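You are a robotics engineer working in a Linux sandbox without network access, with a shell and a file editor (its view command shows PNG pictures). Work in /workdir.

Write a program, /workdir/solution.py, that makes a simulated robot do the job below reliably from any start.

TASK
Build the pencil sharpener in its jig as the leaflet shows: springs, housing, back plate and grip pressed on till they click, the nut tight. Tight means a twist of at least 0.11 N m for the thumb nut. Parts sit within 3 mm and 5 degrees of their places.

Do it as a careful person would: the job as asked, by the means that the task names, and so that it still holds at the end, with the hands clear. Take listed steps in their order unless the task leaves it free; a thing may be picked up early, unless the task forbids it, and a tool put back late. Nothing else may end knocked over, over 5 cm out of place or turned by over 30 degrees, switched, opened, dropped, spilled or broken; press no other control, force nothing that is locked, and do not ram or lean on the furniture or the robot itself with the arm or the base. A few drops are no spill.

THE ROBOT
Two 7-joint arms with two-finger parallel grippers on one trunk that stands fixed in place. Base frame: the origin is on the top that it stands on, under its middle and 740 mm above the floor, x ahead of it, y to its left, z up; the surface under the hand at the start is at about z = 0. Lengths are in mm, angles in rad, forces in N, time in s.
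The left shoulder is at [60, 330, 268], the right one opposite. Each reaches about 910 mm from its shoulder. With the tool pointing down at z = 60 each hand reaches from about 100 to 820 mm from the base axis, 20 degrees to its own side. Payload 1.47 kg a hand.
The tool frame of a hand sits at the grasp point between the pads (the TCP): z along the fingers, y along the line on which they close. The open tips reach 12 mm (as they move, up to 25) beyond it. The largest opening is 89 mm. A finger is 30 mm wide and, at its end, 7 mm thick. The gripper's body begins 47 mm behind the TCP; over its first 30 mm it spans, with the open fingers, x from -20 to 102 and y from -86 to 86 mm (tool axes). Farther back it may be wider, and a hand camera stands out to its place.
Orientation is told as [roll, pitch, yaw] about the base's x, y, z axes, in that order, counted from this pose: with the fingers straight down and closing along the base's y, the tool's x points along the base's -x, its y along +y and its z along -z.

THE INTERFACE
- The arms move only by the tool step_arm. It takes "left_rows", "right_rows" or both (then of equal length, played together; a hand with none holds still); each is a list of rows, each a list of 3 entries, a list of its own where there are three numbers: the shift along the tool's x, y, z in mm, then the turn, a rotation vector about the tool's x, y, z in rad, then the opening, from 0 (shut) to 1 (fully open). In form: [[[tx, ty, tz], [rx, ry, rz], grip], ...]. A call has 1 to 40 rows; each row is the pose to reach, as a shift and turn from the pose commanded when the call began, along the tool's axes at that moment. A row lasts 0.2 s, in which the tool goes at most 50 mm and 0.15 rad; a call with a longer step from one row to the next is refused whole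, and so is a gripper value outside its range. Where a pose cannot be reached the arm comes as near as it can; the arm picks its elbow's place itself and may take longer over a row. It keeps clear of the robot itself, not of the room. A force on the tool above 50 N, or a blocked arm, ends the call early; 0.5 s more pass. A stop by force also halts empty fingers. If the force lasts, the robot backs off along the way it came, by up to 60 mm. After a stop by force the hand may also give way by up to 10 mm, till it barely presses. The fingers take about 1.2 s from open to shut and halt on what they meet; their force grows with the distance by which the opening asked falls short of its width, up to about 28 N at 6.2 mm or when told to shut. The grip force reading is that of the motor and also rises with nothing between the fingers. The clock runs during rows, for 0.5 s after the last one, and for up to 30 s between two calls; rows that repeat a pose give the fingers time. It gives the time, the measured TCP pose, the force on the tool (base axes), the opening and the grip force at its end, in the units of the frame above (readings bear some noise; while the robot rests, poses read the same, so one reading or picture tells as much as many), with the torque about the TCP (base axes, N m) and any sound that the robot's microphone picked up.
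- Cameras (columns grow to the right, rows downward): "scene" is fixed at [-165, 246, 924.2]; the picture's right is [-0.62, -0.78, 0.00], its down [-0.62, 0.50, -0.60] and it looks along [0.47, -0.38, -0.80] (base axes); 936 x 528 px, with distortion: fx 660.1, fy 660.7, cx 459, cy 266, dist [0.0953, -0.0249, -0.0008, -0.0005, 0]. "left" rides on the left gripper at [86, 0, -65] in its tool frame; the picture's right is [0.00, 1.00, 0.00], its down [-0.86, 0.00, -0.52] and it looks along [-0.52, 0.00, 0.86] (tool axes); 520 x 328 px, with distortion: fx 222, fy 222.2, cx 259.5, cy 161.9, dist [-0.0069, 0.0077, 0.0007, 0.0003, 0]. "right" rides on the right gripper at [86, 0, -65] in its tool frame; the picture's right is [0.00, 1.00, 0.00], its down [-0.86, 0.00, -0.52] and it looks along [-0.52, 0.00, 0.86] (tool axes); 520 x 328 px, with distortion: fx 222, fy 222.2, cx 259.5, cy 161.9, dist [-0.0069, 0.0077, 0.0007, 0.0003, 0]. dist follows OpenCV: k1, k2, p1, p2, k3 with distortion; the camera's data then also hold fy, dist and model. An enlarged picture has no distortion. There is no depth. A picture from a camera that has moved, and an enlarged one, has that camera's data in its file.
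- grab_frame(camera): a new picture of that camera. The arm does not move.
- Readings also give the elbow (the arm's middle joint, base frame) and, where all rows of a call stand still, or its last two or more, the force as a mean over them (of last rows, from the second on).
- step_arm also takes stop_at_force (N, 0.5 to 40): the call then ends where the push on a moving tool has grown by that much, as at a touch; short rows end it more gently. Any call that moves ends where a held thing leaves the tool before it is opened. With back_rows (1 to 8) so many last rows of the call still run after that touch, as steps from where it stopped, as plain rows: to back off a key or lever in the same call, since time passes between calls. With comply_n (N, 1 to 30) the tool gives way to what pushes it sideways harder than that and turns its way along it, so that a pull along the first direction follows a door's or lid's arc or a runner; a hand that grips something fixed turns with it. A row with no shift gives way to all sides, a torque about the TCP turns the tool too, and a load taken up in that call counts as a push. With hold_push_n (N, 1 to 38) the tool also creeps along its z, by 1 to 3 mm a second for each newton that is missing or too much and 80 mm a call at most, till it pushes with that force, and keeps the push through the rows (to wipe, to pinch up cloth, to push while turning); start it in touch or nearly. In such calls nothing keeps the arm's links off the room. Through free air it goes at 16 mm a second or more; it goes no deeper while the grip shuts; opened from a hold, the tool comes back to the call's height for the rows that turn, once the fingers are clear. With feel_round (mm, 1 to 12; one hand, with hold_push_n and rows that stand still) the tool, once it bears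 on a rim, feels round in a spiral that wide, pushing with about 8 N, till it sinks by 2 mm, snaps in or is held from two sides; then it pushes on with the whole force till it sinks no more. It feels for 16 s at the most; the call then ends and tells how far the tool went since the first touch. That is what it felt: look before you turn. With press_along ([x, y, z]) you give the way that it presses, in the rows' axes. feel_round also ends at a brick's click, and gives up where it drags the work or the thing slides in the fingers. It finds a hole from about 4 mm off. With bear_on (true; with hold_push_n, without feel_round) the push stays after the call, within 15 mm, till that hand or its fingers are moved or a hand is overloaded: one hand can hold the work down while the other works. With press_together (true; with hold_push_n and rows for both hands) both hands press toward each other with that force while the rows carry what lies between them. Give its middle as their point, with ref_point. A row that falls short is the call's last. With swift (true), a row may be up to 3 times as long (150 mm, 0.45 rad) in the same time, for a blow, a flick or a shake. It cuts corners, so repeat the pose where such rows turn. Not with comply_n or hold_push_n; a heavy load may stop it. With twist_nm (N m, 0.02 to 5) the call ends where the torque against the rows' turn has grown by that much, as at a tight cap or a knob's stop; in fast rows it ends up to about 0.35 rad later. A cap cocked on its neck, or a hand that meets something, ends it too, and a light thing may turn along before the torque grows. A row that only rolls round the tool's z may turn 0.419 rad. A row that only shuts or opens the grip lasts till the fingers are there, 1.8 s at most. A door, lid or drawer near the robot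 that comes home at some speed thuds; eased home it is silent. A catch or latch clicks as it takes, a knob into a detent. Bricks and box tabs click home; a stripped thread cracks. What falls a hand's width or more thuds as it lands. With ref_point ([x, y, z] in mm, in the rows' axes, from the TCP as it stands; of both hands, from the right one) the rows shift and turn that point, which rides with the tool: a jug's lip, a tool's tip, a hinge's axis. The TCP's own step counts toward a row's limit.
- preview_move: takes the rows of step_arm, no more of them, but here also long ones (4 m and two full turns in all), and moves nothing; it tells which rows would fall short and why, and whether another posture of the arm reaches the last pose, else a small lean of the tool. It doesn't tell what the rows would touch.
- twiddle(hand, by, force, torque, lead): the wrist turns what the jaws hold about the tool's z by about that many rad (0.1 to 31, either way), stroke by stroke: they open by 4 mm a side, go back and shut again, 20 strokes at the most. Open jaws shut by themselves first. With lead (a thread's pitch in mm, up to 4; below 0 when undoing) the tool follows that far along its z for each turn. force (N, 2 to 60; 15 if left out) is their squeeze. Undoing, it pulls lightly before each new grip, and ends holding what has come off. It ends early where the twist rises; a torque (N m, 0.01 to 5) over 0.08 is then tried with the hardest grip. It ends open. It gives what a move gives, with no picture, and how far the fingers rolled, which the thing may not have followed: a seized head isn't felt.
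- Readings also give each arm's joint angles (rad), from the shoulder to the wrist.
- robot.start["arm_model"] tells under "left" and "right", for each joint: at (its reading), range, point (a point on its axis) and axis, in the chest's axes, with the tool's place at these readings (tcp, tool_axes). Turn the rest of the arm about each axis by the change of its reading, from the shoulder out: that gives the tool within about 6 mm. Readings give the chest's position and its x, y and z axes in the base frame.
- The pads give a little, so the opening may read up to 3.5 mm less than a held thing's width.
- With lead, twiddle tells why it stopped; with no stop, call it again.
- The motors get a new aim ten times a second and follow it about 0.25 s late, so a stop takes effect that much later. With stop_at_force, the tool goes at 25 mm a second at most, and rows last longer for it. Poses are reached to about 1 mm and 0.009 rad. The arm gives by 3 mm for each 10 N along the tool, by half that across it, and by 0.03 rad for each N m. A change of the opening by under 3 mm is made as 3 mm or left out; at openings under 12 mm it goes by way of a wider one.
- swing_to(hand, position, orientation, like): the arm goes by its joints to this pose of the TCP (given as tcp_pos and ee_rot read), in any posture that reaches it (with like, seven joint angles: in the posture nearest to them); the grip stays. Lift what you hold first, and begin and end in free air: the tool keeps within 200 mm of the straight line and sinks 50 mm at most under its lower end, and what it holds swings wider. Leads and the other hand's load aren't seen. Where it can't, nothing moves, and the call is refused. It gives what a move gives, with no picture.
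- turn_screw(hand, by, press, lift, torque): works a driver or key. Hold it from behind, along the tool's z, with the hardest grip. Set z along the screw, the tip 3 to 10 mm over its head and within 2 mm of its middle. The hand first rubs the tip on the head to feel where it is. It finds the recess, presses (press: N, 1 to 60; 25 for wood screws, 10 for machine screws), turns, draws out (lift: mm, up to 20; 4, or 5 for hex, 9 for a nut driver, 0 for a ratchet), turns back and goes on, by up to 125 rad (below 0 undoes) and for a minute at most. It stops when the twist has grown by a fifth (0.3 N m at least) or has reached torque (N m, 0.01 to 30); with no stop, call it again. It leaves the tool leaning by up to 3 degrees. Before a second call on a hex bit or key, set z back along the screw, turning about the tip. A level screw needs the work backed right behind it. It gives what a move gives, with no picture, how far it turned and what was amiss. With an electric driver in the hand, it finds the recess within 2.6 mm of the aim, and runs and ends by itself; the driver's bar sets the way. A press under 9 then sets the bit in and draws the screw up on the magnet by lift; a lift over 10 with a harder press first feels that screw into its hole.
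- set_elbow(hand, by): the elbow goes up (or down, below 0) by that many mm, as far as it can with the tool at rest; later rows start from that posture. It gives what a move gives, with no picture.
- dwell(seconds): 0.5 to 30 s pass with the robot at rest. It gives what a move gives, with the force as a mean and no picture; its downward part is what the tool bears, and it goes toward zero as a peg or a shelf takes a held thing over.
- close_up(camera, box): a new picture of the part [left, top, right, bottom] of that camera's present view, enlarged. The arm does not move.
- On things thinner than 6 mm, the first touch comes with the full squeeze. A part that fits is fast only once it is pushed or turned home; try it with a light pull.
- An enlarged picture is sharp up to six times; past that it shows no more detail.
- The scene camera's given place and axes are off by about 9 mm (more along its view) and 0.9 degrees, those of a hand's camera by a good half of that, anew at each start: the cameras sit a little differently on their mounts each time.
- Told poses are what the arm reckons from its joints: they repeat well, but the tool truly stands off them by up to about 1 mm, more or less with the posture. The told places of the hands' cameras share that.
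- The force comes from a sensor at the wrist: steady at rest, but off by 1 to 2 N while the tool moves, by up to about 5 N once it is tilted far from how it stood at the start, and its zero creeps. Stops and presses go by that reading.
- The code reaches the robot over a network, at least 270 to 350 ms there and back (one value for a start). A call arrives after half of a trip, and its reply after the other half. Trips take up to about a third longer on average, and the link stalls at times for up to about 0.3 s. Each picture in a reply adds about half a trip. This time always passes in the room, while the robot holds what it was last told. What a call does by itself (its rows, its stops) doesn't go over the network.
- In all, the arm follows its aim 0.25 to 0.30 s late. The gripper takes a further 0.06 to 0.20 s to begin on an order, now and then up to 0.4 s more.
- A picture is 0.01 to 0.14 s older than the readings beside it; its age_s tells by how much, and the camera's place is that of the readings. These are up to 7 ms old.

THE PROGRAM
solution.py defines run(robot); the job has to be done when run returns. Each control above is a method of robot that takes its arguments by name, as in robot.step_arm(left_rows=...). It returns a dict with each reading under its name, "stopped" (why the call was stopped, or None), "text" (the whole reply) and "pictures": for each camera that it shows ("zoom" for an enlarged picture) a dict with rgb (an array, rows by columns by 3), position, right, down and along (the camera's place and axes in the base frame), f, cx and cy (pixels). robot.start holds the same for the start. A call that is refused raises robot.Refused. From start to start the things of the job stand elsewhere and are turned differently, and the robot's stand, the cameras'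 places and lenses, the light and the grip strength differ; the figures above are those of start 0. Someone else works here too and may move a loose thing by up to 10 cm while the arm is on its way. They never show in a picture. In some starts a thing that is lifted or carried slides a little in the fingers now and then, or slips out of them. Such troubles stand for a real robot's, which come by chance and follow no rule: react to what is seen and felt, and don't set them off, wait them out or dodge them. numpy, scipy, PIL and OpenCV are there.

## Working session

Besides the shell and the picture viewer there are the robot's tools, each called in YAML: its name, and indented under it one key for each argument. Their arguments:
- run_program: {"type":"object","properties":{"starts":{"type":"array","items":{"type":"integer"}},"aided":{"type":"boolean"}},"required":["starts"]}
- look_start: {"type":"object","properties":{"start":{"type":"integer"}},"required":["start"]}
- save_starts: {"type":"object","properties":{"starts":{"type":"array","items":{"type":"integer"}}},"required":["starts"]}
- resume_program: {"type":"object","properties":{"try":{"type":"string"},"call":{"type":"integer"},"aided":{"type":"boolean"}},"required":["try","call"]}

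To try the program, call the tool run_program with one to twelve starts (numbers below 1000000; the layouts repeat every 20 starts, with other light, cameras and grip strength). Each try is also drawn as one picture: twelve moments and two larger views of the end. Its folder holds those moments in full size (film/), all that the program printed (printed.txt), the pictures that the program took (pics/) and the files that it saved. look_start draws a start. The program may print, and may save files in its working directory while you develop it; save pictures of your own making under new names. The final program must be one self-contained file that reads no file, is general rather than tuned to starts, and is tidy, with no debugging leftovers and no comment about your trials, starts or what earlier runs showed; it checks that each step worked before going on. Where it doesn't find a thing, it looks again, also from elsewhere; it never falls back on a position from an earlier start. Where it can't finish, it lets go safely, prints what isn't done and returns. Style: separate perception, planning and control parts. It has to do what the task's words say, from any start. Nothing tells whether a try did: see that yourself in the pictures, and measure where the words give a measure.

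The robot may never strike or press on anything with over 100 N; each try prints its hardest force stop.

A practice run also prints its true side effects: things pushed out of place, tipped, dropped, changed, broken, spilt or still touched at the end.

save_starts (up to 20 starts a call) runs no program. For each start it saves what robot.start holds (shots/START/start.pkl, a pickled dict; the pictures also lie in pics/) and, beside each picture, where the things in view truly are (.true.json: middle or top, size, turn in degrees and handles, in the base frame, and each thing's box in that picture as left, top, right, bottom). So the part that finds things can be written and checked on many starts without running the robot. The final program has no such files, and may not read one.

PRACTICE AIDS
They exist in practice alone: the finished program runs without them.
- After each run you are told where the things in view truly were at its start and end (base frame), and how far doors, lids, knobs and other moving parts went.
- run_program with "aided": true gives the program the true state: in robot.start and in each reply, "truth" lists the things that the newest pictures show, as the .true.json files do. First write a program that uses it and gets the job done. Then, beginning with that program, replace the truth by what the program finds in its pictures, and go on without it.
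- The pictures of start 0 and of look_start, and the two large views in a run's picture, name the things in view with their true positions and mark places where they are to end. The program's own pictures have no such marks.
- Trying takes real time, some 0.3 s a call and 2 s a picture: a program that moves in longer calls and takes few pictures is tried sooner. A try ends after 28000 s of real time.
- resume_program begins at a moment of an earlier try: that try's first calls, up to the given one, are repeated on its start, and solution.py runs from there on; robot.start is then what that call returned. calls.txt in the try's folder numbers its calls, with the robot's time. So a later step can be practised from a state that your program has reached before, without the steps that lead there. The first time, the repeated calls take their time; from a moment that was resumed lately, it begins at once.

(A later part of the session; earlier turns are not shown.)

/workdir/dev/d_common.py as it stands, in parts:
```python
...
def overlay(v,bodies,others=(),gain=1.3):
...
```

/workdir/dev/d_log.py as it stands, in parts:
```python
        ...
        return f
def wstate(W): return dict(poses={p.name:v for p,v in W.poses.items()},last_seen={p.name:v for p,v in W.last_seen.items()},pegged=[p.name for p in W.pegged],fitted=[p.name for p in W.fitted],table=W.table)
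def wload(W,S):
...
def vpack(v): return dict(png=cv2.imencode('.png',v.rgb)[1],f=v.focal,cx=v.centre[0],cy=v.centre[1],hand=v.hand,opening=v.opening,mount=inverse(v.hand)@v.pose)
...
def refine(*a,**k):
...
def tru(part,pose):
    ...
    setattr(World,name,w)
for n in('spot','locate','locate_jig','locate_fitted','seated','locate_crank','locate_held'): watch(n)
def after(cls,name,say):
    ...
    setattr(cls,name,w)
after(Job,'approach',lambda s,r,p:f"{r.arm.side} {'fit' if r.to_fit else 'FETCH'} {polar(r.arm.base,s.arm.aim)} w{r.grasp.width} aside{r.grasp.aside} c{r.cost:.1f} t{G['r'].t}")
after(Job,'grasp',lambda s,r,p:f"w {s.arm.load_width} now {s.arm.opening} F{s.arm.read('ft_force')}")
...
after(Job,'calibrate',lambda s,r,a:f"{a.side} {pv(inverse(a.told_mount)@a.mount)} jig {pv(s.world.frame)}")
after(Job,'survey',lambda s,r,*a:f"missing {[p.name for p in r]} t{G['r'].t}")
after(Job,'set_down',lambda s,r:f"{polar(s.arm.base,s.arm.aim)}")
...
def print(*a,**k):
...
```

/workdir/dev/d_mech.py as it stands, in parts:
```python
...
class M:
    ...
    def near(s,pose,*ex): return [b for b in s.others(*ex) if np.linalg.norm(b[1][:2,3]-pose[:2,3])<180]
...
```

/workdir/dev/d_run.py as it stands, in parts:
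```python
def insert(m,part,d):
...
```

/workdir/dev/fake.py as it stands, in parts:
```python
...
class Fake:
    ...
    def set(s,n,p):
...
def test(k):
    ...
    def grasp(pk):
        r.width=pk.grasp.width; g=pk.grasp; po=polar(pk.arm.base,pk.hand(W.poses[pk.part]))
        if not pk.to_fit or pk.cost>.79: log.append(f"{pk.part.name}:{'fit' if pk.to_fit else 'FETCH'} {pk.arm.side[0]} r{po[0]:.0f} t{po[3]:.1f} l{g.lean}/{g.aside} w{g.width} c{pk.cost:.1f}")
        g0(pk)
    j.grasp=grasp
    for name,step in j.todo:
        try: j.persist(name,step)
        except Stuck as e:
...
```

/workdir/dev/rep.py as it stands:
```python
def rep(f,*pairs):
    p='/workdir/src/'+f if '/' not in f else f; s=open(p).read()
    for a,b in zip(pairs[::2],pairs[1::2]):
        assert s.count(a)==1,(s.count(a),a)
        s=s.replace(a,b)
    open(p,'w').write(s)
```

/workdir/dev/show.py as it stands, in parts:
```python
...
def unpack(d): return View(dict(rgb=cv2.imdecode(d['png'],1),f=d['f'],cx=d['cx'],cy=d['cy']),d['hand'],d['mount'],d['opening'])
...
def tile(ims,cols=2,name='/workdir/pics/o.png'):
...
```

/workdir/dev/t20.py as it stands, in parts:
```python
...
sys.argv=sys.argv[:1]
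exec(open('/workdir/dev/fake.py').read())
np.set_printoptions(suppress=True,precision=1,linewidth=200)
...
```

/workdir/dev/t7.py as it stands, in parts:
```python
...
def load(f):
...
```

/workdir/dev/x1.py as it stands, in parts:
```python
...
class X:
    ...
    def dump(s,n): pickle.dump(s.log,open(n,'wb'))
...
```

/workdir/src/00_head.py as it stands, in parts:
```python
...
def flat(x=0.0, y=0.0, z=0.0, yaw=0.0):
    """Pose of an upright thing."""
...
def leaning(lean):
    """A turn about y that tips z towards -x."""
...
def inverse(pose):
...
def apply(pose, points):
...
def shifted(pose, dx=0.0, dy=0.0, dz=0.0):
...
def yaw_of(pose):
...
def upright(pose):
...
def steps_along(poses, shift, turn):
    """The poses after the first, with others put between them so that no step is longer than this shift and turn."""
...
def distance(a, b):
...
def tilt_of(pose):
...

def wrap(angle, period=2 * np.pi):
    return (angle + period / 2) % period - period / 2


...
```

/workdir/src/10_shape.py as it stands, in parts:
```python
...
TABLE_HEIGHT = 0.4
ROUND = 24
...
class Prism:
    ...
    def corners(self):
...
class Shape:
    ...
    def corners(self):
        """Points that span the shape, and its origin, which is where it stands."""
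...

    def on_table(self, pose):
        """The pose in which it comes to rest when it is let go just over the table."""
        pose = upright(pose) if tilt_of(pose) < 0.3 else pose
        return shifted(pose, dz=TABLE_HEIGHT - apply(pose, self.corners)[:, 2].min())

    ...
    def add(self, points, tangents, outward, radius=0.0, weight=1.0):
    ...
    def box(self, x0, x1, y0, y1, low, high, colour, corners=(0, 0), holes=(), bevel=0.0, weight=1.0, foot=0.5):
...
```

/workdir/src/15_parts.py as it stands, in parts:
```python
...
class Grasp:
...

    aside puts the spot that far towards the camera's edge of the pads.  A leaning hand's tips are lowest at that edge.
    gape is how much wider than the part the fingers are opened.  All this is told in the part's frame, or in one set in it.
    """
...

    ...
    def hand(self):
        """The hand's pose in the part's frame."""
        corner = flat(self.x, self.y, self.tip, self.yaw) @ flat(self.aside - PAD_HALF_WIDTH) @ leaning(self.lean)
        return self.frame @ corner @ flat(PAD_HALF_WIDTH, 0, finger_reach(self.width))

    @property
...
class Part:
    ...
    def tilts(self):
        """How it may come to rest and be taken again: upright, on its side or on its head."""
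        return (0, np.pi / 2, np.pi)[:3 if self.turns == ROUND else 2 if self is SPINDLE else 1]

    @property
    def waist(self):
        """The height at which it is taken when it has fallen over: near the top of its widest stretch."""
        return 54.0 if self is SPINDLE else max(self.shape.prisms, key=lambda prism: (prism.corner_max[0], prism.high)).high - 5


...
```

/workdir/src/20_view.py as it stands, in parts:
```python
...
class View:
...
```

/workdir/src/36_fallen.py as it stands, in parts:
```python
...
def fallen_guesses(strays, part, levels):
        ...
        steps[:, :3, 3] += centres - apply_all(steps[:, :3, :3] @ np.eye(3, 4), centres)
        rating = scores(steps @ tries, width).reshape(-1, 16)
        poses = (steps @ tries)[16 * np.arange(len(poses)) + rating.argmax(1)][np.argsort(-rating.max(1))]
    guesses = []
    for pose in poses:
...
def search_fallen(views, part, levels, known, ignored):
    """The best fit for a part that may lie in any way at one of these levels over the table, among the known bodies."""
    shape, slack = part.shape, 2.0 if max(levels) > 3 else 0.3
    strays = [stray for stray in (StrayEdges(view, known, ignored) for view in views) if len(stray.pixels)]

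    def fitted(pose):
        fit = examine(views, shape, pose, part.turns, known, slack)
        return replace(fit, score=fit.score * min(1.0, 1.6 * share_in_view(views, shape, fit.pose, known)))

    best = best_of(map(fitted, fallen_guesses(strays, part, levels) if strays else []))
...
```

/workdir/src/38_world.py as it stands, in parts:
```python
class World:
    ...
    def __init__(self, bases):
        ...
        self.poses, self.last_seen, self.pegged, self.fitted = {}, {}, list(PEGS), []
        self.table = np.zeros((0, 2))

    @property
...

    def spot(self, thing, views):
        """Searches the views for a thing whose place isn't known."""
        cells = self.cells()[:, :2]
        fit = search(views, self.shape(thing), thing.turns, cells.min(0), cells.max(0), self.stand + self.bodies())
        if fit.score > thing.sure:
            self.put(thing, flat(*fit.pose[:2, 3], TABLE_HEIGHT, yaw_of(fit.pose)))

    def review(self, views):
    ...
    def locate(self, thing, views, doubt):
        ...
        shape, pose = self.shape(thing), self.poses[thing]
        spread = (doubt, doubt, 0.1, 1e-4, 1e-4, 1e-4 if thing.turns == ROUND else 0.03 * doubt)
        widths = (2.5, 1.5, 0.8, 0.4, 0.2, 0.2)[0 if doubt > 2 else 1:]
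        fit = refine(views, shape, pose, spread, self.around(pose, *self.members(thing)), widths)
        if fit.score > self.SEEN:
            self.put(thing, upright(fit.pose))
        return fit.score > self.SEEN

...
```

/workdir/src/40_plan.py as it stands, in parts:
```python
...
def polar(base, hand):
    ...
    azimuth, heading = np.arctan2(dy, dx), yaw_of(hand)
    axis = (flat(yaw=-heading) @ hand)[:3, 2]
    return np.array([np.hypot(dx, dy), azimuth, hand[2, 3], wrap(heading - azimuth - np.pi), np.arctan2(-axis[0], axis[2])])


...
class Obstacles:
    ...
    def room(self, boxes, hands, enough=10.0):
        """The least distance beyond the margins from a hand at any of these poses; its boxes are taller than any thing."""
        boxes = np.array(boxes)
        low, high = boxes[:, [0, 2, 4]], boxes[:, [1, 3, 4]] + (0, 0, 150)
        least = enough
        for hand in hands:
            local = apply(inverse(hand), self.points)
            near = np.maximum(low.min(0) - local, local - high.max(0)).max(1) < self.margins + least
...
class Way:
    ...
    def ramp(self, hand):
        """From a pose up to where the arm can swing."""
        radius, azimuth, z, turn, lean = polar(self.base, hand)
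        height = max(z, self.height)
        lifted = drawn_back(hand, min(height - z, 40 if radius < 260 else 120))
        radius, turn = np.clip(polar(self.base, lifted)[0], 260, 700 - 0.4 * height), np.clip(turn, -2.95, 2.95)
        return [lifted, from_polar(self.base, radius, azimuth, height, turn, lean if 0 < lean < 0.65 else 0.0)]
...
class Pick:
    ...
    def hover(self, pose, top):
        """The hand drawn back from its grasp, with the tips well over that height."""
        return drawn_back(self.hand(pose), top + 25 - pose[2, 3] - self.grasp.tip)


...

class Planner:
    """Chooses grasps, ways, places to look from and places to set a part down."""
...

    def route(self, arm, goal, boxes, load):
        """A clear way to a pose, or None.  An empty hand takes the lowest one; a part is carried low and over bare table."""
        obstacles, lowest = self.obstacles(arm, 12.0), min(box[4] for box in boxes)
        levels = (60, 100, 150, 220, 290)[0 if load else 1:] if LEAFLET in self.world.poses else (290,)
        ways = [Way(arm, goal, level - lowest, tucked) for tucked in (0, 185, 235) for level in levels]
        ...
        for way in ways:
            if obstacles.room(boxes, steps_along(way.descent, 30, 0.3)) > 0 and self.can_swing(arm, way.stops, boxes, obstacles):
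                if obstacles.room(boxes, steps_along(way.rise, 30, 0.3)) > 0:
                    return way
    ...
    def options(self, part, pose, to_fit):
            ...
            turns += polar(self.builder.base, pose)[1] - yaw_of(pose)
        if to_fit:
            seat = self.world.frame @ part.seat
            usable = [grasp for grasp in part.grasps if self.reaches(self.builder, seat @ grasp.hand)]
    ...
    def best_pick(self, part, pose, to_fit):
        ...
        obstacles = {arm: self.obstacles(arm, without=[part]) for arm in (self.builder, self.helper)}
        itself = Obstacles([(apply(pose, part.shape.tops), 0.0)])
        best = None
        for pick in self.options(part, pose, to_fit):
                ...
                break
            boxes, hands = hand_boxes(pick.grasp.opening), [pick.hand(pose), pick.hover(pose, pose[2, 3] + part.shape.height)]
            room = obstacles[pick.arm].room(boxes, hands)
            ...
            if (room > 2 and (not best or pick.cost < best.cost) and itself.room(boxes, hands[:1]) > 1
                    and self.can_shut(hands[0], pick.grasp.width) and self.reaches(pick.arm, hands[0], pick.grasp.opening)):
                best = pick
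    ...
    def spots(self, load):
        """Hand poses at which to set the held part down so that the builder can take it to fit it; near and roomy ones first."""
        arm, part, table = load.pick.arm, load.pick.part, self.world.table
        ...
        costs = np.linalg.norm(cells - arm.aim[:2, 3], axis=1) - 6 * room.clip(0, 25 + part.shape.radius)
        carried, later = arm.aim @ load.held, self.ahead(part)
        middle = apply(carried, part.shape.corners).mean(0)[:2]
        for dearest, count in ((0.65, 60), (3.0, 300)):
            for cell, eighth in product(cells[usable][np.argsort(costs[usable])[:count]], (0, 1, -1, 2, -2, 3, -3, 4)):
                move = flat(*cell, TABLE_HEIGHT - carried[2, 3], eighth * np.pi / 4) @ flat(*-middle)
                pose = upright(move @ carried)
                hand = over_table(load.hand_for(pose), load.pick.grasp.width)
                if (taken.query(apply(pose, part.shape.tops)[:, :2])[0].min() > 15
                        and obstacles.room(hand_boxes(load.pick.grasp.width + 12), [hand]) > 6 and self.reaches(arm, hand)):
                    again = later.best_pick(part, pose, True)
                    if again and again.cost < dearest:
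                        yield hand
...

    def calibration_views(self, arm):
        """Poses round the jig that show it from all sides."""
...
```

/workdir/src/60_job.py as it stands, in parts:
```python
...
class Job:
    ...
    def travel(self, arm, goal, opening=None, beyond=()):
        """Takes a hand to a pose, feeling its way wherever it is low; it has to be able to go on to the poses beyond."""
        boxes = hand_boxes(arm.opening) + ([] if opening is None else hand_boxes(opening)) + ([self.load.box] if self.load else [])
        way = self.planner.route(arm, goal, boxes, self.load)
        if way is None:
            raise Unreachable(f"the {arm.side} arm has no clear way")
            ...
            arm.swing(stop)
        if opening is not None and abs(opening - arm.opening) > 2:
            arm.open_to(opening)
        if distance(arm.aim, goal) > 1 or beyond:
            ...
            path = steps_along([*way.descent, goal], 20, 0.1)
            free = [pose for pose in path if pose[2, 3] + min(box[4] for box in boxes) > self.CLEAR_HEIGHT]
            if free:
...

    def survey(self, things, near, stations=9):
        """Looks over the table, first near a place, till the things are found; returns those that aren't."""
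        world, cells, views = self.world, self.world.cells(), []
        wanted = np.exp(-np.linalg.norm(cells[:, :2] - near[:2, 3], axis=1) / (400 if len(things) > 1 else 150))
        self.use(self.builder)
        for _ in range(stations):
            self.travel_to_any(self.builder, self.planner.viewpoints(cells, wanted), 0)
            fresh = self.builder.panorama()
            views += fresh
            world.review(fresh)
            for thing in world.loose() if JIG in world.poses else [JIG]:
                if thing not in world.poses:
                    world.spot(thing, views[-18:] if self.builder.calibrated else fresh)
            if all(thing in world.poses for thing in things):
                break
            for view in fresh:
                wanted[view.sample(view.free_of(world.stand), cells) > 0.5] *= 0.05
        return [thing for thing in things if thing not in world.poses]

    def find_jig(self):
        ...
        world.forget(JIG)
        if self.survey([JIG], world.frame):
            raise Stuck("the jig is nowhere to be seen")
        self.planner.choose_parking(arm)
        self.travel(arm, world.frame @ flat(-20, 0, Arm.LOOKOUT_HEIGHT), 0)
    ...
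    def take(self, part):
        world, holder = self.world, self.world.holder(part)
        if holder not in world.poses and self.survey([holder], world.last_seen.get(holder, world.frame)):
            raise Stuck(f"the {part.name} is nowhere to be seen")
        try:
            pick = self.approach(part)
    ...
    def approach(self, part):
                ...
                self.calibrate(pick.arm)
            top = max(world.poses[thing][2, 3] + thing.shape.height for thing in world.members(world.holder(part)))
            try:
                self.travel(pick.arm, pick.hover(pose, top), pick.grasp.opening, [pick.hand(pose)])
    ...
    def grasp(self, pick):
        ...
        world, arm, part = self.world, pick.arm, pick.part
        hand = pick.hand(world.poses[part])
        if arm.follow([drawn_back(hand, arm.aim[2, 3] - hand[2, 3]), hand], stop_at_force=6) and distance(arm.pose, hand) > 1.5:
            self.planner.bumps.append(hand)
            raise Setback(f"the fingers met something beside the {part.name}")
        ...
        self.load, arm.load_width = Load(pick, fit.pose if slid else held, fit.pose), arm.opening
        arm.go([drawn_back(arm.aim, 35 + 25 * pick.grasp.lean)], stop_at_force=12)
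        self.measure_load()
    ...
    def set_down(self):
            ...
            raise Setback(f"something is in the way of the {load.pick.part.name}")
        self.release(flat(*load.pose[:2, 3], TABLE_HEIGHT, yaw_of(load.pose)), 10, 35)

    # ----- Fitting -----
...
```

```bash
cd /workdir; cp -r src /tmp/src_before_rescue; cat > /tmp/ed1.py <<'EOF'
import sys; sys.path.insert(0,'dev')
from rep import rep
rep('15_parts.py',
'''    aside puts the spot that far towards the camera's edge of the pads.  A leaning hand's tips are lowest at that edge.
''','''    aside puts the spot that far towards the camera's edge of the pads.  The hand leans about the lower corners of its tips.
''',
'''        corner = flat(self.x, self.y, self.tip, self.yaw) @ flat(self.aside - PAD_HALF_WIDTH) @ leaning(self.lean)
        return self.frame @ corner @ flat(PAD_HALF_WIDTH, 0, finger_reach(self.width))
''','''        edge = np.copysign(PAD_HALF_WIDTH, self.lean)
        corner = flat(self.x, self.y, self.tip, self.yaw) @ flat(self.aside - edge) @ leaning(self.lean)
        return self.frame @ corner @ flat(edge, 0, finger_reach(self.width))
''',
'''        return (0, np.pi / 2, np.pi)[:3 if self.turns == ROUND else 2 if self is SPINDLE else 1]
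''','''        return (0, np.pi / 2, np.pi) if self.turns == ROUND else (0,)
''',
'''        return 54.0 if self is SPINDLE else max(self.shape.prisms, key=lambda prism: (prism.corner_max[0], prism.high)).high - 5
''','''        return max(self.shape.prisms, key=lambda prism: (prism.corner_max[0], prism.high)).high - 5

    def stance(self, held):
        """How it is set down by a hand that holds it so and has no heading: as near to upright as the hand can lean."""
        leans = [wrap(side * tilt - lean_of(held)) for tilt in self.tilts for side in (1, -1)]
        return self.shape.on_table(leaning(next((lean for lean in leans if -1.2 < lean < 0.7), leans[0])) @ held)
''')
rep('00_head.py',
'''def wrap(angle''','''def lean_of(pose):
    return float(np.arctan2(-pose[0, 2], pose[2, 2]))


def wrap(angle''')
rep('10_shape.py',
'''    def on_table(self, pose):''','''    def heights(self, pose):
        return apply(pose, self.corners)[:, 2]

    def on_table(self, pose):''',
'''TABLE_HEIGHT - apply(pose, self.corners)[:, 2].min())''','''TABLE_HEIGHT - self.heights(pose).min())''')
rep('36_fallen.py',
'''        rating = scores(steps @ tries, width).reshape(-1, 16)
        poses = (steps @ tries)[16 * np.arange(len(poses)) + rating.argmax(1)][np.argsort(-rating.max(1))]
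''','''        tries = steps @ tries
        tries[:, 2, 3] -= (tries[:, 2, :3] @ shape.corners.T + tries[:, 2, 3:]).min(1).clip(None, 0)
        rating = scores(tries, width).reshape(-1, 16)
        poses = tries[16 * np.arange(len(poses)) + rating.argmax(1)][np.argsort(-rating.max(1))]
''',
'''        return replace(fit, score=fit.score * min(1.0, 1.6 * share_in_view(views, shape, fit.pose, known)))
''','''        share = share_in_view(views, shape, fit.pose, known) * (shape.heights(fit.pose).min() > -1.5)
        return replace(fit, score=fit.score * min(1.0, 1.6 * share))
''')
rep('38_world.py',
'''        self.table = np.zeros((0, 2))
''','''        self.table, self.touched = np.zeros((0, 2)), set()
''',
'''    def spot(self, thing, views):
        """Searches the views for a thing whose place isn't known."""
        cells = self.cells()[:, :2]
        fit = search(views, self.shape(thing), thing.turns, cells.min(0), cells.max(0), self.stand + self.bodies())
        if fit.score > thing.sure:
            self.put(thing, flat(*fit.pose[:2, 3], TABLE_HEIGHT, yaw_of(fit.pose)))
''','''    def seek(self, thing, views):
        """The best fit for a thing that stands somewhere on the table."""
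        cells = self.cells()[:, :2]
        fit = search(views, self.shape(thing), thing.turns, cells.min(0), cells.max(0), self.stand + self.bodies())
        return replace(fit, pose=thing.shape.on_table(fit.pose))

    def seek_fallen(self, part, views, place=None):
        """The best fit for a part that may also lie on its side, or on the things near a place."""
        known, ignored = self.bodies(LEAFLET), self.stand + [(LEAFLET.shape, self.poses[LEAFLET])] * (LEAFLET in self.poses)
        tops = np.vstack([apply(pose, shape.tops) for shape, pose in known])
        tops = [] if place is None else tops[np.linalg.norm(tops[:, :2] - place[:2, 3], axis=1) < 110, 2]
        return best_of([self.seek(part, views), *(search_fallen(views, part, levels, known, ignored) for levels in ([0], tops) if len(levels))])
''',
'''        spread = (doubt, doubt, 0.1, 1e-4, 1e-4, 1e-4 if thing.turns == ROUND else 0.03 * doubt)
        widths = (2.5, 1.5, 0.8, 0.4, 0.2, 0.2)[0 if doubt > 2 else 1:]
        fit = refine(views, shape, pose, spread, self.around(pose, *self.members(thing)), widths)
        if fit.score > self.SEEN:
            self.put(thing, upright(fit.pose))
''','''        spread = (doubt, doubt, 0.1, 1e-4, 1e-4, 1e-4 if thing.turns == ROUND and tilt_of(pose) < 0.1 else 0.03 * doubt)
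        widths = (2.5, 1.5, 0.8, 0.4, 0.2, 0.2)[0 if doubt > 2 else 1:]
        fit = refine(views, shape, pose, spread, self.around(pose, *self.members(thing)), widths, flat(*pose[:3, 3]))
        if fit.score > self.SEEN:
            self.put(thing, fit.pose)
''')
rep('40_plan.py',
'''    axis = (flat(yaw=-heading) @ hand)[:3, 2]
    return np.array([np.hypot(dx, dy), azimuth, hand[2, 3], wrap(heading - azimuth - np.pi), np.arctan2(-axis[0], axis[2])])
''','''    return np.array([np.hypot(dx, dy), azimuth, hand[2, 3], wrap(heading - azimuth - np.pi), lean_of(flat(yaw=-heading) @ hand)])
''',
'''        """The least distance beyond the margins from a hand at any of these poses; its boxes are taller than any thing."""
''','''        """The least distance beyond the margins from a hand at any of these poses; its boxes are taller than any thing.

        A hand that leans far is tried higher up as well, as it might pass under the points.
        """
''',
'''        for hand in hands:
            local''','''        for hand in (shifted(hand, dz=dz) for hand in hands for dz in range(0, 1 if tilt_of(hand) < 0.7 else 61, 15)):
            local''',
'''        """From a pose up to where the arm can swing."""''','''        """From a pose up to where the arm can swing; near its base the hand first backs out the way it points."""''',
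'''        lifted = drawn_back(hand, min(height - z, 40 if radius < 260 else 120))
''','''        lifted = drawn_back(hand, min(height - z, 40)) if radius < 260 else shifted(hand, dz=min(height - z, 120))
''',
'''        return drawn_back(self.hand(pose), top + 25 - pose[2, 3] - self.grasp.tip)
''','''        hand = self.hand(pose)
        return drawn_back(hand, top + 25 - finger_tips(hand, self.grasp.width)[:, 2].min())
''',
'''    def route(self, arm, goal, boxes, load):
        """A clear way to a pose, or None.  An empty hand takes the lowest one; a part is carried low and over bare table."""
        obstacles, lowest = self.obstacles(arm, 12.0), min(box[4] for box in boxes)
''','''    def route(self, arm, goal, boxes, ready, load):
        """A clear way to a pose, or None.  An empty hand takes the lowest one; a part is carried low and over bare table.

        The hand fills the boxes up to the last stop, and the ready ones from there on.
        """
        obstacles, lowest = self.obstacles(arm, 12.0), min(box[4] for box in boxes + ready)
''',
'''            if obstacles.room(boxes, steps_along(way.descent, 30, 0.3)) > 0 and self.can_swing(arm, way.stops, boxes, obstacles):
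''','''            descent = way.descent[:1] + steps_along(way.descent, 30, 0.3)
            if obstacles.room(ready, descent) > 0 and self.can_swing(arm, way.stops, boxes, obstacles):
''',
'''        if to_fit:
            seat =''','''        if tilt_of(pose) > 0.6 and part.turns == ROUND:
            turns, holds = [0.0], [(arm, grasp, cost + 3 * (arm is self.helper))
                                   for arm in (self.builder, self.helper) for grasp, cost in rescues(part, pose) if not to_fit]
        elif to_fit:
            seat =''',
'''class Planner:''','''def rescues(part, pose):
    """Grasps across a round part that has fallen over; the more upright and gently it can be set down, the less they cost."""
    (x, y, z), width = apply(pose, (0, 0, part.waist)), part.grasps[0].width
    frame = inverse(pose) @ flat(x, y, max(TABLE_HEIGHT, z - width / 2), np.arctan2(pose[1, 2], pose[0, 2]))
    ways = [Grasp(0, 0, 0.6, width, yaw, aside, lean, frame=frame)
            for yaw in np.arange(0, 2 * np.pi, np.pi if tilt_of(pose) < 2.6 else np.pi / 6)
            for lean, aside in ((-1.1, -16), (0.47, 13), (0.65, 13), (0, 0), (0, 13))]
    costs = []
    for grasp in ways:
        stance = part.stance(inverse(grasp.hand))
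        costs.append(2 * tilt_of(stance) + distance(over_table(stance @ grasp.hand, width), stance @ grasp.hand) / 10)
    return list(zip(ways, np.subtract(costs, min(costs))))


class Planner:''',
'''        itself = Obstacles([(apply(pose, part.shape.tops), 0.0)])
''','''        itself = Obstacles([(apply(pose, points), 0.0) for points in (part.shape.tops, part.shape.corners)])
''',
'''pick.hover(pose, pose[2, 3] + part.shape.height)]''','''pick.hover(pose, part.shape.heights(pose).max())]''',
'''                    and self.can_shut(hands[0], pick.grasp.width) and''','''                    and distance(over_table(hands[0], pick.grasp.width), hands[0]) < 0.5
                    and self.can_shut(hands[0], pick.grasp.width) and''',
'''        carried, later = arm.aim @ load.held, self.ahead(part)
        middle = apply(carried, part.shape.corners).mean(0)[:2]
''','''        stance, later = flat(yaw=yaw_of(arm.aim)) @ part.stance(load.held), self.ahead(part)
        middle = apply(stance, part.shape.corners).mean(0)[:2]
''',
'''                move = flat(*cell, TABLE_HEIGHT - carried[2, 3], eighth * np.pi / 4) @ flat(*-middle)
                pose = upright(move @ carried)
''','''                pose = flat(*cell, 0, eighth * np.pi / 4) @ flat(*-middle) @ stance
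''',
'''later.best_pick(part, pose, True)
''','''later.best_pick(part, pose, tilt_of(pose) < 0.6)
''',
'''so that the builder can take it to fit it; near and roomy ones first."""''','''so that the builder can take it well; near and roomy ones first."""''',
'''    def calibration_views(self, arm):''','''    def views_round(self, arm, place):
        """For each of three sides, the poses from which an arm's camera can look at a place, near ones first."""
        radius, azimuth = polar(arm.base, place)[:2]
        return [[from_polar(arm.base, max(radius, 240), azimuth + aside, z, turn) for z in (190, 250) for aside in (0, -0.25, 0.25)]
                for turn in (0.0, -1.9, 1.9)]

    def calibration_views(self, arm):''')
rep('60_job.py',
'''        boxes = hand_boxes(arm.opening) + ([] if opening is None else hand_boxes(opening)) + ([self.load.box] if self.load else [])
        way = self.planner.route(arm, goal, boxes, self.load)
''','''        opening = arm.opening if opening is None else opening
        boxes, ready = (hand_boxes(width) + ([self.load.box] if self.load else []) for width in (arm.opening, opening))
        way = self.planner.route(arm, goal, boxes, ready, self.load)
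''',
'''        if opening is not None and abs(opening - arm.opening) > 2:
''','''        if not self.load and abs(opening - arm.opening) > 2:
''',
'''min(box[4] for box in boxes) > self.CLEAR_HEIGHT]''','''min(box[4] for box in ready) > self.CLEAR_HEIGHT]''',
'''    def survey(self, things, near, stations=9):
        """Looks over the table, first near a place, till the things are found; returns those that aren't."""
        world, cells, views = self.world, self.world.cells(), []
        wanted = np.exp(-np.linalg.norm(cells[:, :2] - near[:2, 3], axis=1) / (400 if len(things) > 1 else 150))
        self.use(self.builder)
        for _ in range(stations):
            self.travel_to_any(self.builder, self.planner.viewpoints(cells, wanted), 0)
            fresh = self.builder.panorama()
            views += fresh
            world.review(fresh)
            for thing in world.loose() if JIG in world.poses else [JIG]:
                if thing not in world.poses:
                    world.spot(thing, views[-18:] if self.builder.calibrated else fresh)
            if all(thing in world.poses for thing in things):
                break
            for view in fresh:
                wanted[view.sample(view.free_of(world.stand), cells) > 0.5] *= 0.05
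        return [thing for thing in things if thing not in world.poses]
''','''    def lookouts(self, near, reach, stations):
        """Looks over the table, first within reach of a place; yields the pictures from each station."""
        cells = self.world.cells()
        wanted = np.exp(-np.linalg.norm(cells[:, :2] - near[:2, 3], axis=1) / reach)
        self.use(self.builder)
        for _ in range(stations):
            self.travel_to_any(self.builder, self.planner.viewpoints(cells, wanted), 0)
            views = self.builder.panorama()
            yield views
            for view in views:
                wanted[view.sample(view.free_of(self.world.stand), cells) > 0.5] *= 0.05

    def survey(self, things, near, stations=9):
        """Looks over the table, first near a place, till the things are found."""
        world, views = self.world, []
        for fresh in self.lookouts(near, 400 if len(things) > 1 else 150, stations):
            views = views[-12:] * self.builder.calibrated + fresh
            world.review(fresh)
            for thing in world.loose() if JIG in world.poses else [JIG]:
                if thing not in world.poses and (fit := world.seek(thing, views)).score > thing.sure:
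                    world.put(thing, fit.pose)
            if all(thing in world.poses for thing in things):
                return

    def look_round(self, place):
        """Pictures of a place from three sides."""
        views = []
        for goals in self.planner.views_round(self.arm, place):
            with suppress(Unreachable):
                self.travel_to_any(self.arm, goals, 0)
                views += [self.arm.picture([130, top, 390, top + 164]) for top in (0, 76)]
        return views

    def recover(self, part):
        """Looks for a part that may have fallen: closely where it was lost, then farther off."""
        world, place = self.world, self.world.last_seen[part]
        best = world.seek_fallen(part, self.look_round(place), place)
        lookouts = self.lookouts(place, 150, 7)
        while best.score < max(part.sure, 0.6) and (views := next(lookouts, None)):
            best = best_of([best, world.seek_fallen(part, views)])
        if best.score > 0.8 * part.sure:
            world.put(part, best.pose)

    def find(self, thing):
        if thing in self.world.touched:
            self.recover(thing)
        else:
            self.survey([thing], self.world.last_seen.get(thing, self.world.frame))
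        if thing not in self.world.poses:
            raise Stuck(f"the {thing.name} is nowhere to be seen")
''',
'''        if self.survey([JIG], world.frame):
            raise Stuck("the jig is nowhere to be seen")
''','''        self.find(JIG)
''',
'''        if holder not in world.poses and self.survey([holder], world.last_seen.get(holder, world.frame)):
            raise Stuck(f"the {part.name} is nowhere to be seen")
''','''        if holder not in world.poses:
            self.find(holder)
''',
'''            top = max(world.poses[thing][2, 3] + thing.shape.height for thing in world.members(world.holder(part)))
''','''            top = max(thing.shape.heights(world.poses[thing]).max() for thing in world.members(world.holder(part)))
''',
'''        hand = pick.hand(world.poses[part])
        if arm.follow(''','''        hand = pick.hand(world.poses[part])
        world.touched.add(part)
        if arm.follow(''',
'''35 + 25 * pick.grasp.lean)]''','''35 + 25 * max(0.0, pick.grasp.lean))]''',
'''        self.release(flat(*load.pose[:2, 3], TABLE_HEIGHT, yaw_of(load.pose)), 10, 35)
''','''        self.release(load.pick.part.shape.on_table(load.pose), 10, 35)
''')
EOF
python /tmp/ed1.py; grep -n "def rep" -A14 dev/rep.py; cat dev/off.py | head -30
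```

```text
1:def rep(f,*pairs):
2-    p='/workdir/src/'+f if '/' not in f else f; s=open(p).read()
3-    for a,b in zip(pairs[::2],pairs[1::2]):
4-        assert s.count(a)==1,(s.count(a),a)
5-        s=s.replace(a,b)
6-    open(p,'w').write(s)
import glob,sys
for f in sorted(glob.glob('/workdir/src/[0-9]*.py')): exec(open(f).read())
exec(open('/workdir/dev/d_common.py').read())
sys.path.insert(0,'/workdir/dev'); from mont import mont
```

```bash
cd /workdir; cat > /tmp/ed2.py <<'EOF'
import sys; sys.path.insert(0,'dev')
from rep import rep
rep('dev/d_log.py',
"for n in('spot','locate',","for n in('locate',",
'''after(Job,'survey',lambda s,r,*a:f"missing {[p.name for p in r]} t{G['r'].t}")''',
'''after(Job,'survey',lambda s,r,*a:f"missing {[p.name for p in a[0] if p not in s.world.poses]} t{G['r'].t}")
def _sf(s,r,p,V,place=None):
    G['k']=G.get('k',0)+1; pickle.dump(dict(name='seek_fallen',part=p.name,S=wstate(s),views=[vpack(v) for v in V],pose=r.pose,place=place,truth=G['r'].truth),open('m/%03d.pkl'%G['k'],'wb'))
    return f"{G['k']:03d} {p.name} {r.score:.2f} at {r.pose[:3,3]} tilt {tilt_of(r.pose):.2f} views {len(V)} {tru(p,r.pose)}"
after(World,'seek_fallen',_sf)
after(World,'seek',lambda s,r,p,V:f"{p.name} {r.score:.2f} {r.pose[:2,3]}")''',
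'''fitted=[p.name for p in W.fitted],table=W.table)''','''fitted=[p.name for p in W.fitted],table=W.table)''',
'''aside{r.grasp.aside} c''','''aside{r.grasp.aside} lean{r.grasp.lean} c''')
EOF
python /tmp/ed2.py
cat > dev/t25.py <<'EOF'
import sys
exec(open('/workdir/dev/show.py').read().split("if __name__")[0])
np.set_printoptions(suppress=True,precision=2,linewidth=200)
cv2.setNumThreads(1)
ims=[]
for f in sorted(glob.glob('runs/038_start0/drop_*.pkl')):
    D=pickle.load(open(f,'rb')); part=BY[D['part']]
    W=World([(60,-330),(60,330)]); wload(W,D['S']); W.poses.pop(part,None); V=[unpack(d) for d in D['views']]
    V=[v for v in V if abs(v.focal-444)<5]; t0=time.time()
    if not V: continue
    near=D['near']
    if len(sys.argv)>1:
        T=D['truth']; out=[]
        for p in (SPRINGS[0],ROLLER,GRIP,COLLAR,BUSH,NUT):
            if p.name[:4]!=part.name[:4]:
                fit=W.seek_fallen(p,V,near); c=apply(fit.pose,p.shape.middle); d,o=min((np.linalg.norm(apply(q,t.shape.middle)-c),t.name) for t,q in W.poses.items())
                out.append('%s %.2f z%.0f (%s %.0f, dropped %.0f)'%(p.name,fit.score,c[2],o,d,np.linalg.norm(c-T['centre']) if T else -1))
        print(part.name,':','; '.join(out),flush=True); continue
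    fit=W.seek_fallen(part,V,near); T=D['truth'] or dict(centre=0)
    print(part.name,len(V),'score %.2f'%fit.score,'tilt %.2f'%tilt_of(fit.pose),'err',apply(fit.pose,part.shape.middle)-T['centre'],'true tilt',T.get('tilt'),'t %.1f'%(time.time()-t0),flush=True)
    if fit.score>0:
        v=best_views(V,part.shape,fit.pose,1)[0]; im=overlay(v,[(part.shape,fit.pose)],W.bodies(LEAFLET)); c=v.project(apply(fit.pose,part.shape.middle)); ims.append(cv2.resize(cv2.getRectSubPix(im,(180,120),tuple(c)),None,fx=2.5,fy=2.5))
if ims: tile(ims,3)
EOF
(python dev/t25.py x > /tmp/fp.txt 2>&1 &) ; python dev/t25.py
```

```text
bush 6 score 0.77 tilt 1.56 err [-0.28 -0.   -0.4 ] true tilt 90 t 32.0
drawer 6 score 0.52 tilt 0.01 err [ 0.93  0.21 -0.04] true tilt 0 t 32.6
grip 6 score 0.57 tilt 1.55 err [ 0.49 -0.53  0.1 ] true tilt 87 t 14.6
roller 6 score 0.59 tilt 0.02 err [-0.08 -0.16  0.16] true tilt 0 t 30.1
spindle 6 score 0.36 tilt 0.54 err [-108.42   16.13   35.23] true tilt 95 t 31.0
spring 1 6 score 0.60 tilt 1.57 err [ 0.33 -0.09  0.12] true tilt 90 t 29.3
spring 2 6 score 0.71 tilt 0.07 err [ 0.73  0.73 -0.57] true tilt 0 t 28.6
thumb nut 6 score 0.79 tilt 0.05 err [ 0.15  0.22 -0.53] true tilt 0 t 27.1
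```

```bash
cd /workdir; sleep 540; cat /tmp/fp.txt
```

```text
bush : spring 1 0.54 z14 (spindle 36, dropped 137); roller 0.45 z6 (pegged block 88, dropped 6); grip 0.16 z14 (pegged block 92, dropped 8); collar 0.62 z15 (spindle 34, dropped 125); thumb nut 0.50 z13 (pegged block 87, dropped 8)
drawer : spring 1 0.53 z14 (jig 68, dropped 161); roller 0.16 z14 (jig 56, dropped 173); grip 0.10 z50 (chuck 110, dropped 33); collar 0.40 z4 (jig 60, dropped 170); bush 0.12 z55 (chuck 92, dropped 32); thumb nut 0.16 z14 (chuck 107, dropped 35)
grip : spring 1 0.74 z5 (spring 1 10, dropped 146); roller 0.13 z6 (spring 1 10, dropped 141); collar 0.37 z4 (spring 1 15, dropped 136); bush 0.14 z8 (spring 1 149, dropped 5); thumb nut 0.36 z12 (pegged block 36, dropped 179)
roller : spring 1 0.64 z31 (pegged block 69, dropped 17); grip 0.11 z14 (pegged block 67, dropped 2); collar 0.39 z10 (pegged block 65, dropped 4); bush 0.41 z20 (pegged block 68, dropped 6); thumb nut 0.50 z13 (spring 1 46, dropped 111)
spindle : spring 1 0.60 z28 (jig 62, dropped 121); roller 0.36 z14 (jig 58, dropped 131); grip 0.12 z8 (roller 127, dropped 19); collar 0.54 z9 (roller 124, dropped 16); bush 0.16 z15 (roller 126, dropped 21); thumb nut 0.20 z15 (roller 126, dropped 22)
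spring 1 : roller 0.29 z19 (spindle 36, dropped 148); grip 0.12 z13 (bush 6, dropped 167); collar 0.54 z9 (spindle 34, dropped 185); bush 0.12 z8 (roller 64, dropped 5); thumb nut 0.16 z15 (spindle 36, dropped 154)
spring 2 : roller 0.48 z30 (ring gear 72, dropped 15); grip 0.09 z12 (ring gear 67, dropped 3); collar 0.34 z15 (ring gear 67, dropped 2); bush 0.20 z7 (thumb nut 16, dropped 158); thumb nut 0.24 z12 (spring 1 44, dropped 56)
```

```bash
cd /workdir; cat > /tmp/ed3.py <<'EOF'
import sys; sys.path.insert(0,'dev')
from rep import rep
rep('36_fallen.py',
'''        return replace(fit, score=fit.score * min(1.0, 1.6 * share))
''','''        return replace(fit, score=fit.score * min(1.0, 1.6 * share) * (1 - 0.04 * slack))
''',
'''    """The best fit for a part that may lie in any way at one of these levels over the table, among the known bodies."""
''','''    """The best fit for a part that may lie in any way at one of these levels over the table, among the known bodies.

    Above the table a fit is freer to match anything, and counts a little less.
    """
''')
rep('dev/fake.py',
'''    for name,step in j.todo:
''','''    if os.environ.get('DROP'):
        rnd=np.random.default_rng(k+int(os.environ['DROP'])); f0=j.fit; done=set(); lost={}
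        def fit():
            p=j.load.pick.part
            if p.turns!=ROUND or p in done: return f0()
            done.add(p); a=j.load.pose[:2,3]; ob=j.planner.obstacles(j.arm); tr=cKDTree(ob.points[ob.points[:,2]<100,:2])
            while True:
                xy=a+(W.frame[:2,3]-a)*rnd.uniform()+rnd.normal(0,40,2)
                if tr.query(xy)[0]>p.shape.height/2+p.shape.radius: break
            tilt=np.pi if rnd.uniform()<.2 and p not in(BUSH,COLLAR) else np.pi/2
            lost[p]=p.shape.on_table(flat(*xy,0,rnd.uniform(0,6.3))@leaning(tilt)@flat(yaw=rnd.uniform(0,6)))
            log.append('\\n  DROP %s t%.1f r%.0f gap%.0f'%(p.name,tilt,polar(j.builder.base,lost[p])[0],tr.query(xy)[0])); j.arm.load_width=None; r.width=None; raise Setback('slip')
        j.fit=fit
        def sf(p,V,place=None): log.append('v%d'%len(V)); return Fit(lost.pop(p) if p in lost else W.last_seen[p],1.)
        W.seek_fallen=sf
    for name,step in j.todo:
''',
'''if not pk.to_fit or pk.cost>.79:''','''if not pk.to_fit or pk.cost>.79 and not os.environ.get('DROP'):''')
EOF
python /tmp/ed3.py; (DROP=1 python dev/fake.py 3 7 9 > /tmp/f1.txt 2>&1 &); DROP=1 timeout 550 python dev/fake.py 0 12 18 2>&1 | grep -v ": slip" | cut -c1-400; grep -v ": slip" /tmp/f1.txt | cut -c1-400
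```

```text
Setback in 'fit the spring 2': there is no way to take the spring 2.
Setback in 'fit the spring 2': there is no way to take the spring 2.
Setback in 'fit the spring 2': there is no way to take the spring 2.
Setback in 'fit the spring 2': there is no way to take the spring 2.
Setback in 'fit the spring 2': there is no way to take the spring 2.
Setback in 'fit the spring 2': there is no way to take the spring 2.
Setback in 'fit the roller': there is no way to take the roller.
Setback in 'fit the roller': there is no way to take the roller.
Setback in 'fit the roller': there is no way to take the roller.
Setback in 'fit the roller': there is no way to take the roller.
Setback in 'fit the roller': there is no way to take the roller.
Setback in 'fit the roller': there is no way to take the roller.
0 calls 677 t 1495 cpu 35 | cal6 | 
  DROP spring 1 t1.6 r331 gap20 | v6 | spring 1:FETCH r r347 t-2.1 l0/13 w10 c4.1 | spring 1:FETCH r r344 t-1.8 l0.47/13 w10 c0.6 | 
  DROP spring 2 t1.6 r238 gap24 | v6 | v6 | v6 | v6 | v6 | v6 | STUCK can't fit the spring 2 | 
  DROP bush t1.6 r212 gap25 | v6 | bush:FETCH r r212 t1.5 l0/13 w16 c4.5 | bush:FETCH r r260 t2.0 l-1.1/-16 w16 c0.5 | 
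  DROP roller t1.6 r239 gap21 | v6 | v6 | v6 | v6 | v6 | v6 | STUCK can't fit the roller | collar:FETCH r r173 t0.3 l0.15/8 w18 c0.5 | 
  DROP collar t1.6 r264 gap85 | v6 | collar:FETCH r r264 t-1.5 l0/0 w18 c4.0 | collar:FETCH r r358 t2.6 l-1.1/-16 w18 c0.6 | thumb nut:FETCH r r163 t0.0 l0.15/8 w24 c0.4 | 
  DROP thumb nut t1.6 r277 gap137 | v6 | thumb nut:FETCH r r298 t2.7 l-1.1/-16 w24 c0.7 | 
  DROP grip t1.6 r379 gap64 | v6 | grip:FETCH r r379 t0.9 l-1.1/-16 w17 c3.4 | grip:FETCH r r344 t1.8 l0.65/13 w17 c1.2
Setback in 'fit the spring 1': there is no way to take the spring 1.
Setback in 'fit the spring 1': there is no way to take the spring 1.
Setback in 'fit the spring 1': there is no way to take the spring 1.
Setback in 'fit the spring 1': there is no way to take the spring 1.
Setback in 'fit the spring 1': there is no way to take the spring 1.
Setback in 'fit the spring 1': there is no way to take the spring 1.
12 calls 743 t 1664 cpu 47 | cal6 | collar:FETCH r r93 t0.0 l0.36/4 w18 c2.6 | chuck:FETCH r r224 t-0.6 l0/0 w5 c0.9 | 
  DROP spring 1 t1.6 r179 gap21 | v6 | cal6 | v6 | v6 | v6 | v6 | v6 | STUCK can't fit the spring 1 | 
  DROP spring 2 t3.1 r323 gap36 | v6 | spring 2:FETCH r r320 t1.4 l-1.1/-16 w10 c0.4 | spring 2:FETCH r r319 t-0.3 l0.65/13 w10 c0.1 | bush:FETCH r r132 t0.0 l0.3/12 w16 c0.9 | 
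  DROP bush t1.6 r342 gap26 | v6 | bush:FETCH r r356 t-0.0 l0.65/13 w16 c0.8 | 
  DROP roller t3.1 r227 gap26 | v6 | roller:FETCH r r228 t-1.3 l0.65/13 w12 c1.1 | roller:FETCH r r357 t-0.1 l0.65/13 w12 c0.6 | ring gear:FETCH r r110 t0.0 l0.3/12 w42 c0.9 | 
  DROP collar t1.6 r292 gap36 | v6 | collar:FETCH r r295 t2.6 l0/0 w18 c4.3 | collar:FETCH r r317 t2.2 l-1.1/-16 w18 c0.5 | thumb nut:FETCH r r102 t0.0 l0.45/13 w24 c1.4 | 
  DROP thumb nut t1.6 r213 gap58 | v6 | thumb nut:FETCH r r221 t2.0 l-1.1/-16 w24 c0.5 | 
  DROP grip t1.6 r144 gap81 | v6 | grip:FETCH r r161 t0.6 l0.65/13 w17 c0.9
Setback in 'fit the roller': there is no way to take the roller.
Setback in 'fit the roller': there is no way to take the roller.
Setback in 'fit the roller': there is no way to take the roller.
Setback in 'fit the roller': there is no way to take the roller.
Setback in 'fit the roller': there is no way to take the roller.
Setback in 'fit the roller': there is no way to take the roller.
18 calls 756 t 1670 cpu 35 | cal6 | chuck:FETCH r r230 t-0.3 l0/0 w5 c0.8 | 
  DROP spring 1 t1.6 r154 gap34 | v6 | cal6 | spring 1:FETCH l r629 t0.9 l0/0 w10 c6.8 | spring 1:FETCH r r259 t2.3 l0.65/13 w10 c0.6 | 
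  DROP spring 2 t1.6 r158 gap32 | v6 | spring 2:FETCH l r632 t1.5 l0/13 w10 c7.7 | spring 2:FETCH r r346 t1.1 l0.65/13 w10 c0.3 | bush:FETCH r r106 t0.0 l0.3/12 w16 c0.9 | 
  DROP bush t1.6 r288 gap30 | v6 | bush:FETCH r r295 t-0.7 l0.47/13 w16 c1.3 | 
  DROP roller t1.6 r257 gap20 | v6 | v6 | v6 | v6 | v6 | v6 | STUCK can't fit the roller | ring gear:FETCH r r117 t0.4 l0.3/12 w56 c1.0 | collar:FETCH r r93 t0.0 l0.5/12 w18 c2.1 | 
  DROP collar t1.6 r351 gap41 | v6 | collar:FETCH r r351 t1.8 l0/0 w18 c2.4 | collar:FETCH r r360 t-2.2 l-1.1/-16 w18 c0.5 | 
  DROP thumb nut t3.1 r224 gap32 | v6 | thumb nut:FETCH r r226 t1.7 l-1.1/-16 w24 c0.4 | thumb nut:FETCH r r253 t2.1 l-1.1/-16 w24 c0.5 | 
  DROP grip t1.6 r397 gap114 | v6 | grip:FETCH r r378 t-2.8 l0.65/13 w17 c1.4
Setback in 'fit the spring 2': there is no way to take the spring 2.
Setback in 'fit the spring 2': there is no way to take the spring 2.
Setback in 'fit the spring 2': there is no way to take the spring 2.
Setback in 'fit the spring 2': there is no way to take the spring 2.
Setback in 'fit the spring 2': there is no way to take the spring 2.
Setback in 'fit the spring 2': there is no way to take the spring 2.
Setback in 'fit the bush': there is no way to take the bush.
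Setback in 'fit the bush': there is no way to take the bush.
Setback in 'fit the bush': there is no way to take the bush.
Setback in 'fit the bush': there is no way to take the bush.
Setback in 'fit the bush': there is no way to take the bush.
Setback in 'fit the bush': there is no way to take the bush.
Setback in 'fit the thumb nut': there is no way to take the thumb nut.
Setback in 'fit the thumb nut': there is no way to take the thumb nut.
Setback in 'fit the thumb nut': there is no way to take the thumb nut.
Setback in 'fit the thumb nut': there is no way to take the thumb nut.
Setback in 'fit the thumb nut': there is no way to take the thumb nut.
Setback in 'fit the thumb nut': there is no way to take the thumb nut.
3 calls 738 t 1630 cpu 47 | cal6 | front plate:FETCH r r737 t2.0 l0.15/8 w8 c1.6 | 
  DROP spring 1 t1.6 r258 gap31 | v6 | spring 1:FETCH r r236 t2.7 l0/0 w10 c5.1 | spring 1:FETCH r r237 t-2.2 l0.65/13 w10 c0.6 | 
  DROP spring 2 t1.6 r290 gap20 | v6 | v6 | v6 | v6 | v6 | v6 | STUCK can't fit the spring 2 | bush:FETCH r r600 t-2.1 l0.15/8 w16 c1.0 | 
  DROP bush t1.6 r573 gap19 | v6 | v6 | v6 | v6 | v6 | v6 | STUCK can't fit the bush | 
  DROP roller t1.6 r377 gap25 | v6 | roller:FETCH r r363 t-2.2 l0.65/13 w12 c1.3 | ring gear:FETCH r r493 t-1.7 l0/0 w56 c0.4 | cal6 | housing:FETCH l r467 t-1.2 l0/0 w58 c3.3 | 
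  DROP collar t1.6 r404 gap25 | v6 | collar:FETCH r r413 t-2.6 l0/13 w18 c3.0 | collar:FETCH r r300 t-1.6 l0.47/13 w18 c1.5 | crank:FETCH l r280 t-2.2 l0.6/14 w5 c6.1 | 
  DROP thumb nut t3.1 r259 gap28 | v2 | v6 | v6 | v6 | v6 | v6 | STUCK can't fit the thumb nut | 
  DROP grip t1.6 r212 gap61 | v2 | grip:FETCH l r465 t0.9 l0.65/13 w17 c4.0
Setback in 'fit the spring 1': there is no way to take the spring 1.
Setback in 'fit the spring 1': there is no way to take the spring 1.
Setback in 'fit the spring 1': there is no way to take the spring 1.
Setback in 'fit the spring 1': there is no way to take the spring 1.
Setback in 'fit the spring 1': there is no way to take the spring 1.
Setback in 'fit the spring 1': there is no way to take the spring 1.
7 calls 683 t 1504 cpu 65 | cal6 | chuck:FETCH r r373 t-0.5 l0/0 w5 c0.8 | front plate:FETCH r r551 t-0.1 l0/0 w8 c0.7 | 
  DROP spring 1 t1.6 r219 gap26 | v6 | v6 | v6 | v6 | v6 | v6 | STUCK can't fit the spring 1 | 
  DROP spring 2 t1.6 r314 gap45 | v6 | spring 2:FETCH r r303 t-2.0 l0.47/13 w10 c0.7 | 
  DROP bush t1.6 r328 gap55 | v6 | bush:FETCH r r324 t-2.1 l0.47/13 w16 c2.1 | 
  DROP roller t3.1 r263 gap32 | v6 | roller:FETCH r r274 t-2.5 l-1.1/-16 w12 c0.6 | roller:FETCH r r328 t-2.6 l-1.1/-16 w12 c0.6 | ring gear:FETCH r r103 t0.1 l0.3/12 w42 c0.9 | 
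  DROP collar t1.6 r169 gap48 | v6 | collar:FETCH r r171 t-0.9 l0.65/13 w18 c2.2 | collar:FETCH r r304 t-2.3 l-1.1/-16 w18 c0.6 | thumb nut:FETCH r r82 t0.0 l0.5/6 w24 c4.9 | 
  DROP thumb nut t1.6 r229 gap91 | v6 | thumb nut:FETCH r r243 t-0.1 l0.65/13 w24 c0.8 | grip:FETCH r r99 t0.0 l0.3/7 w17 c1.5 | 
  DROP grip t1.6 r259 gap72 | v6 | grip:FETCH r r273 t-0.8 l0.65/13 w17 c0.9
```

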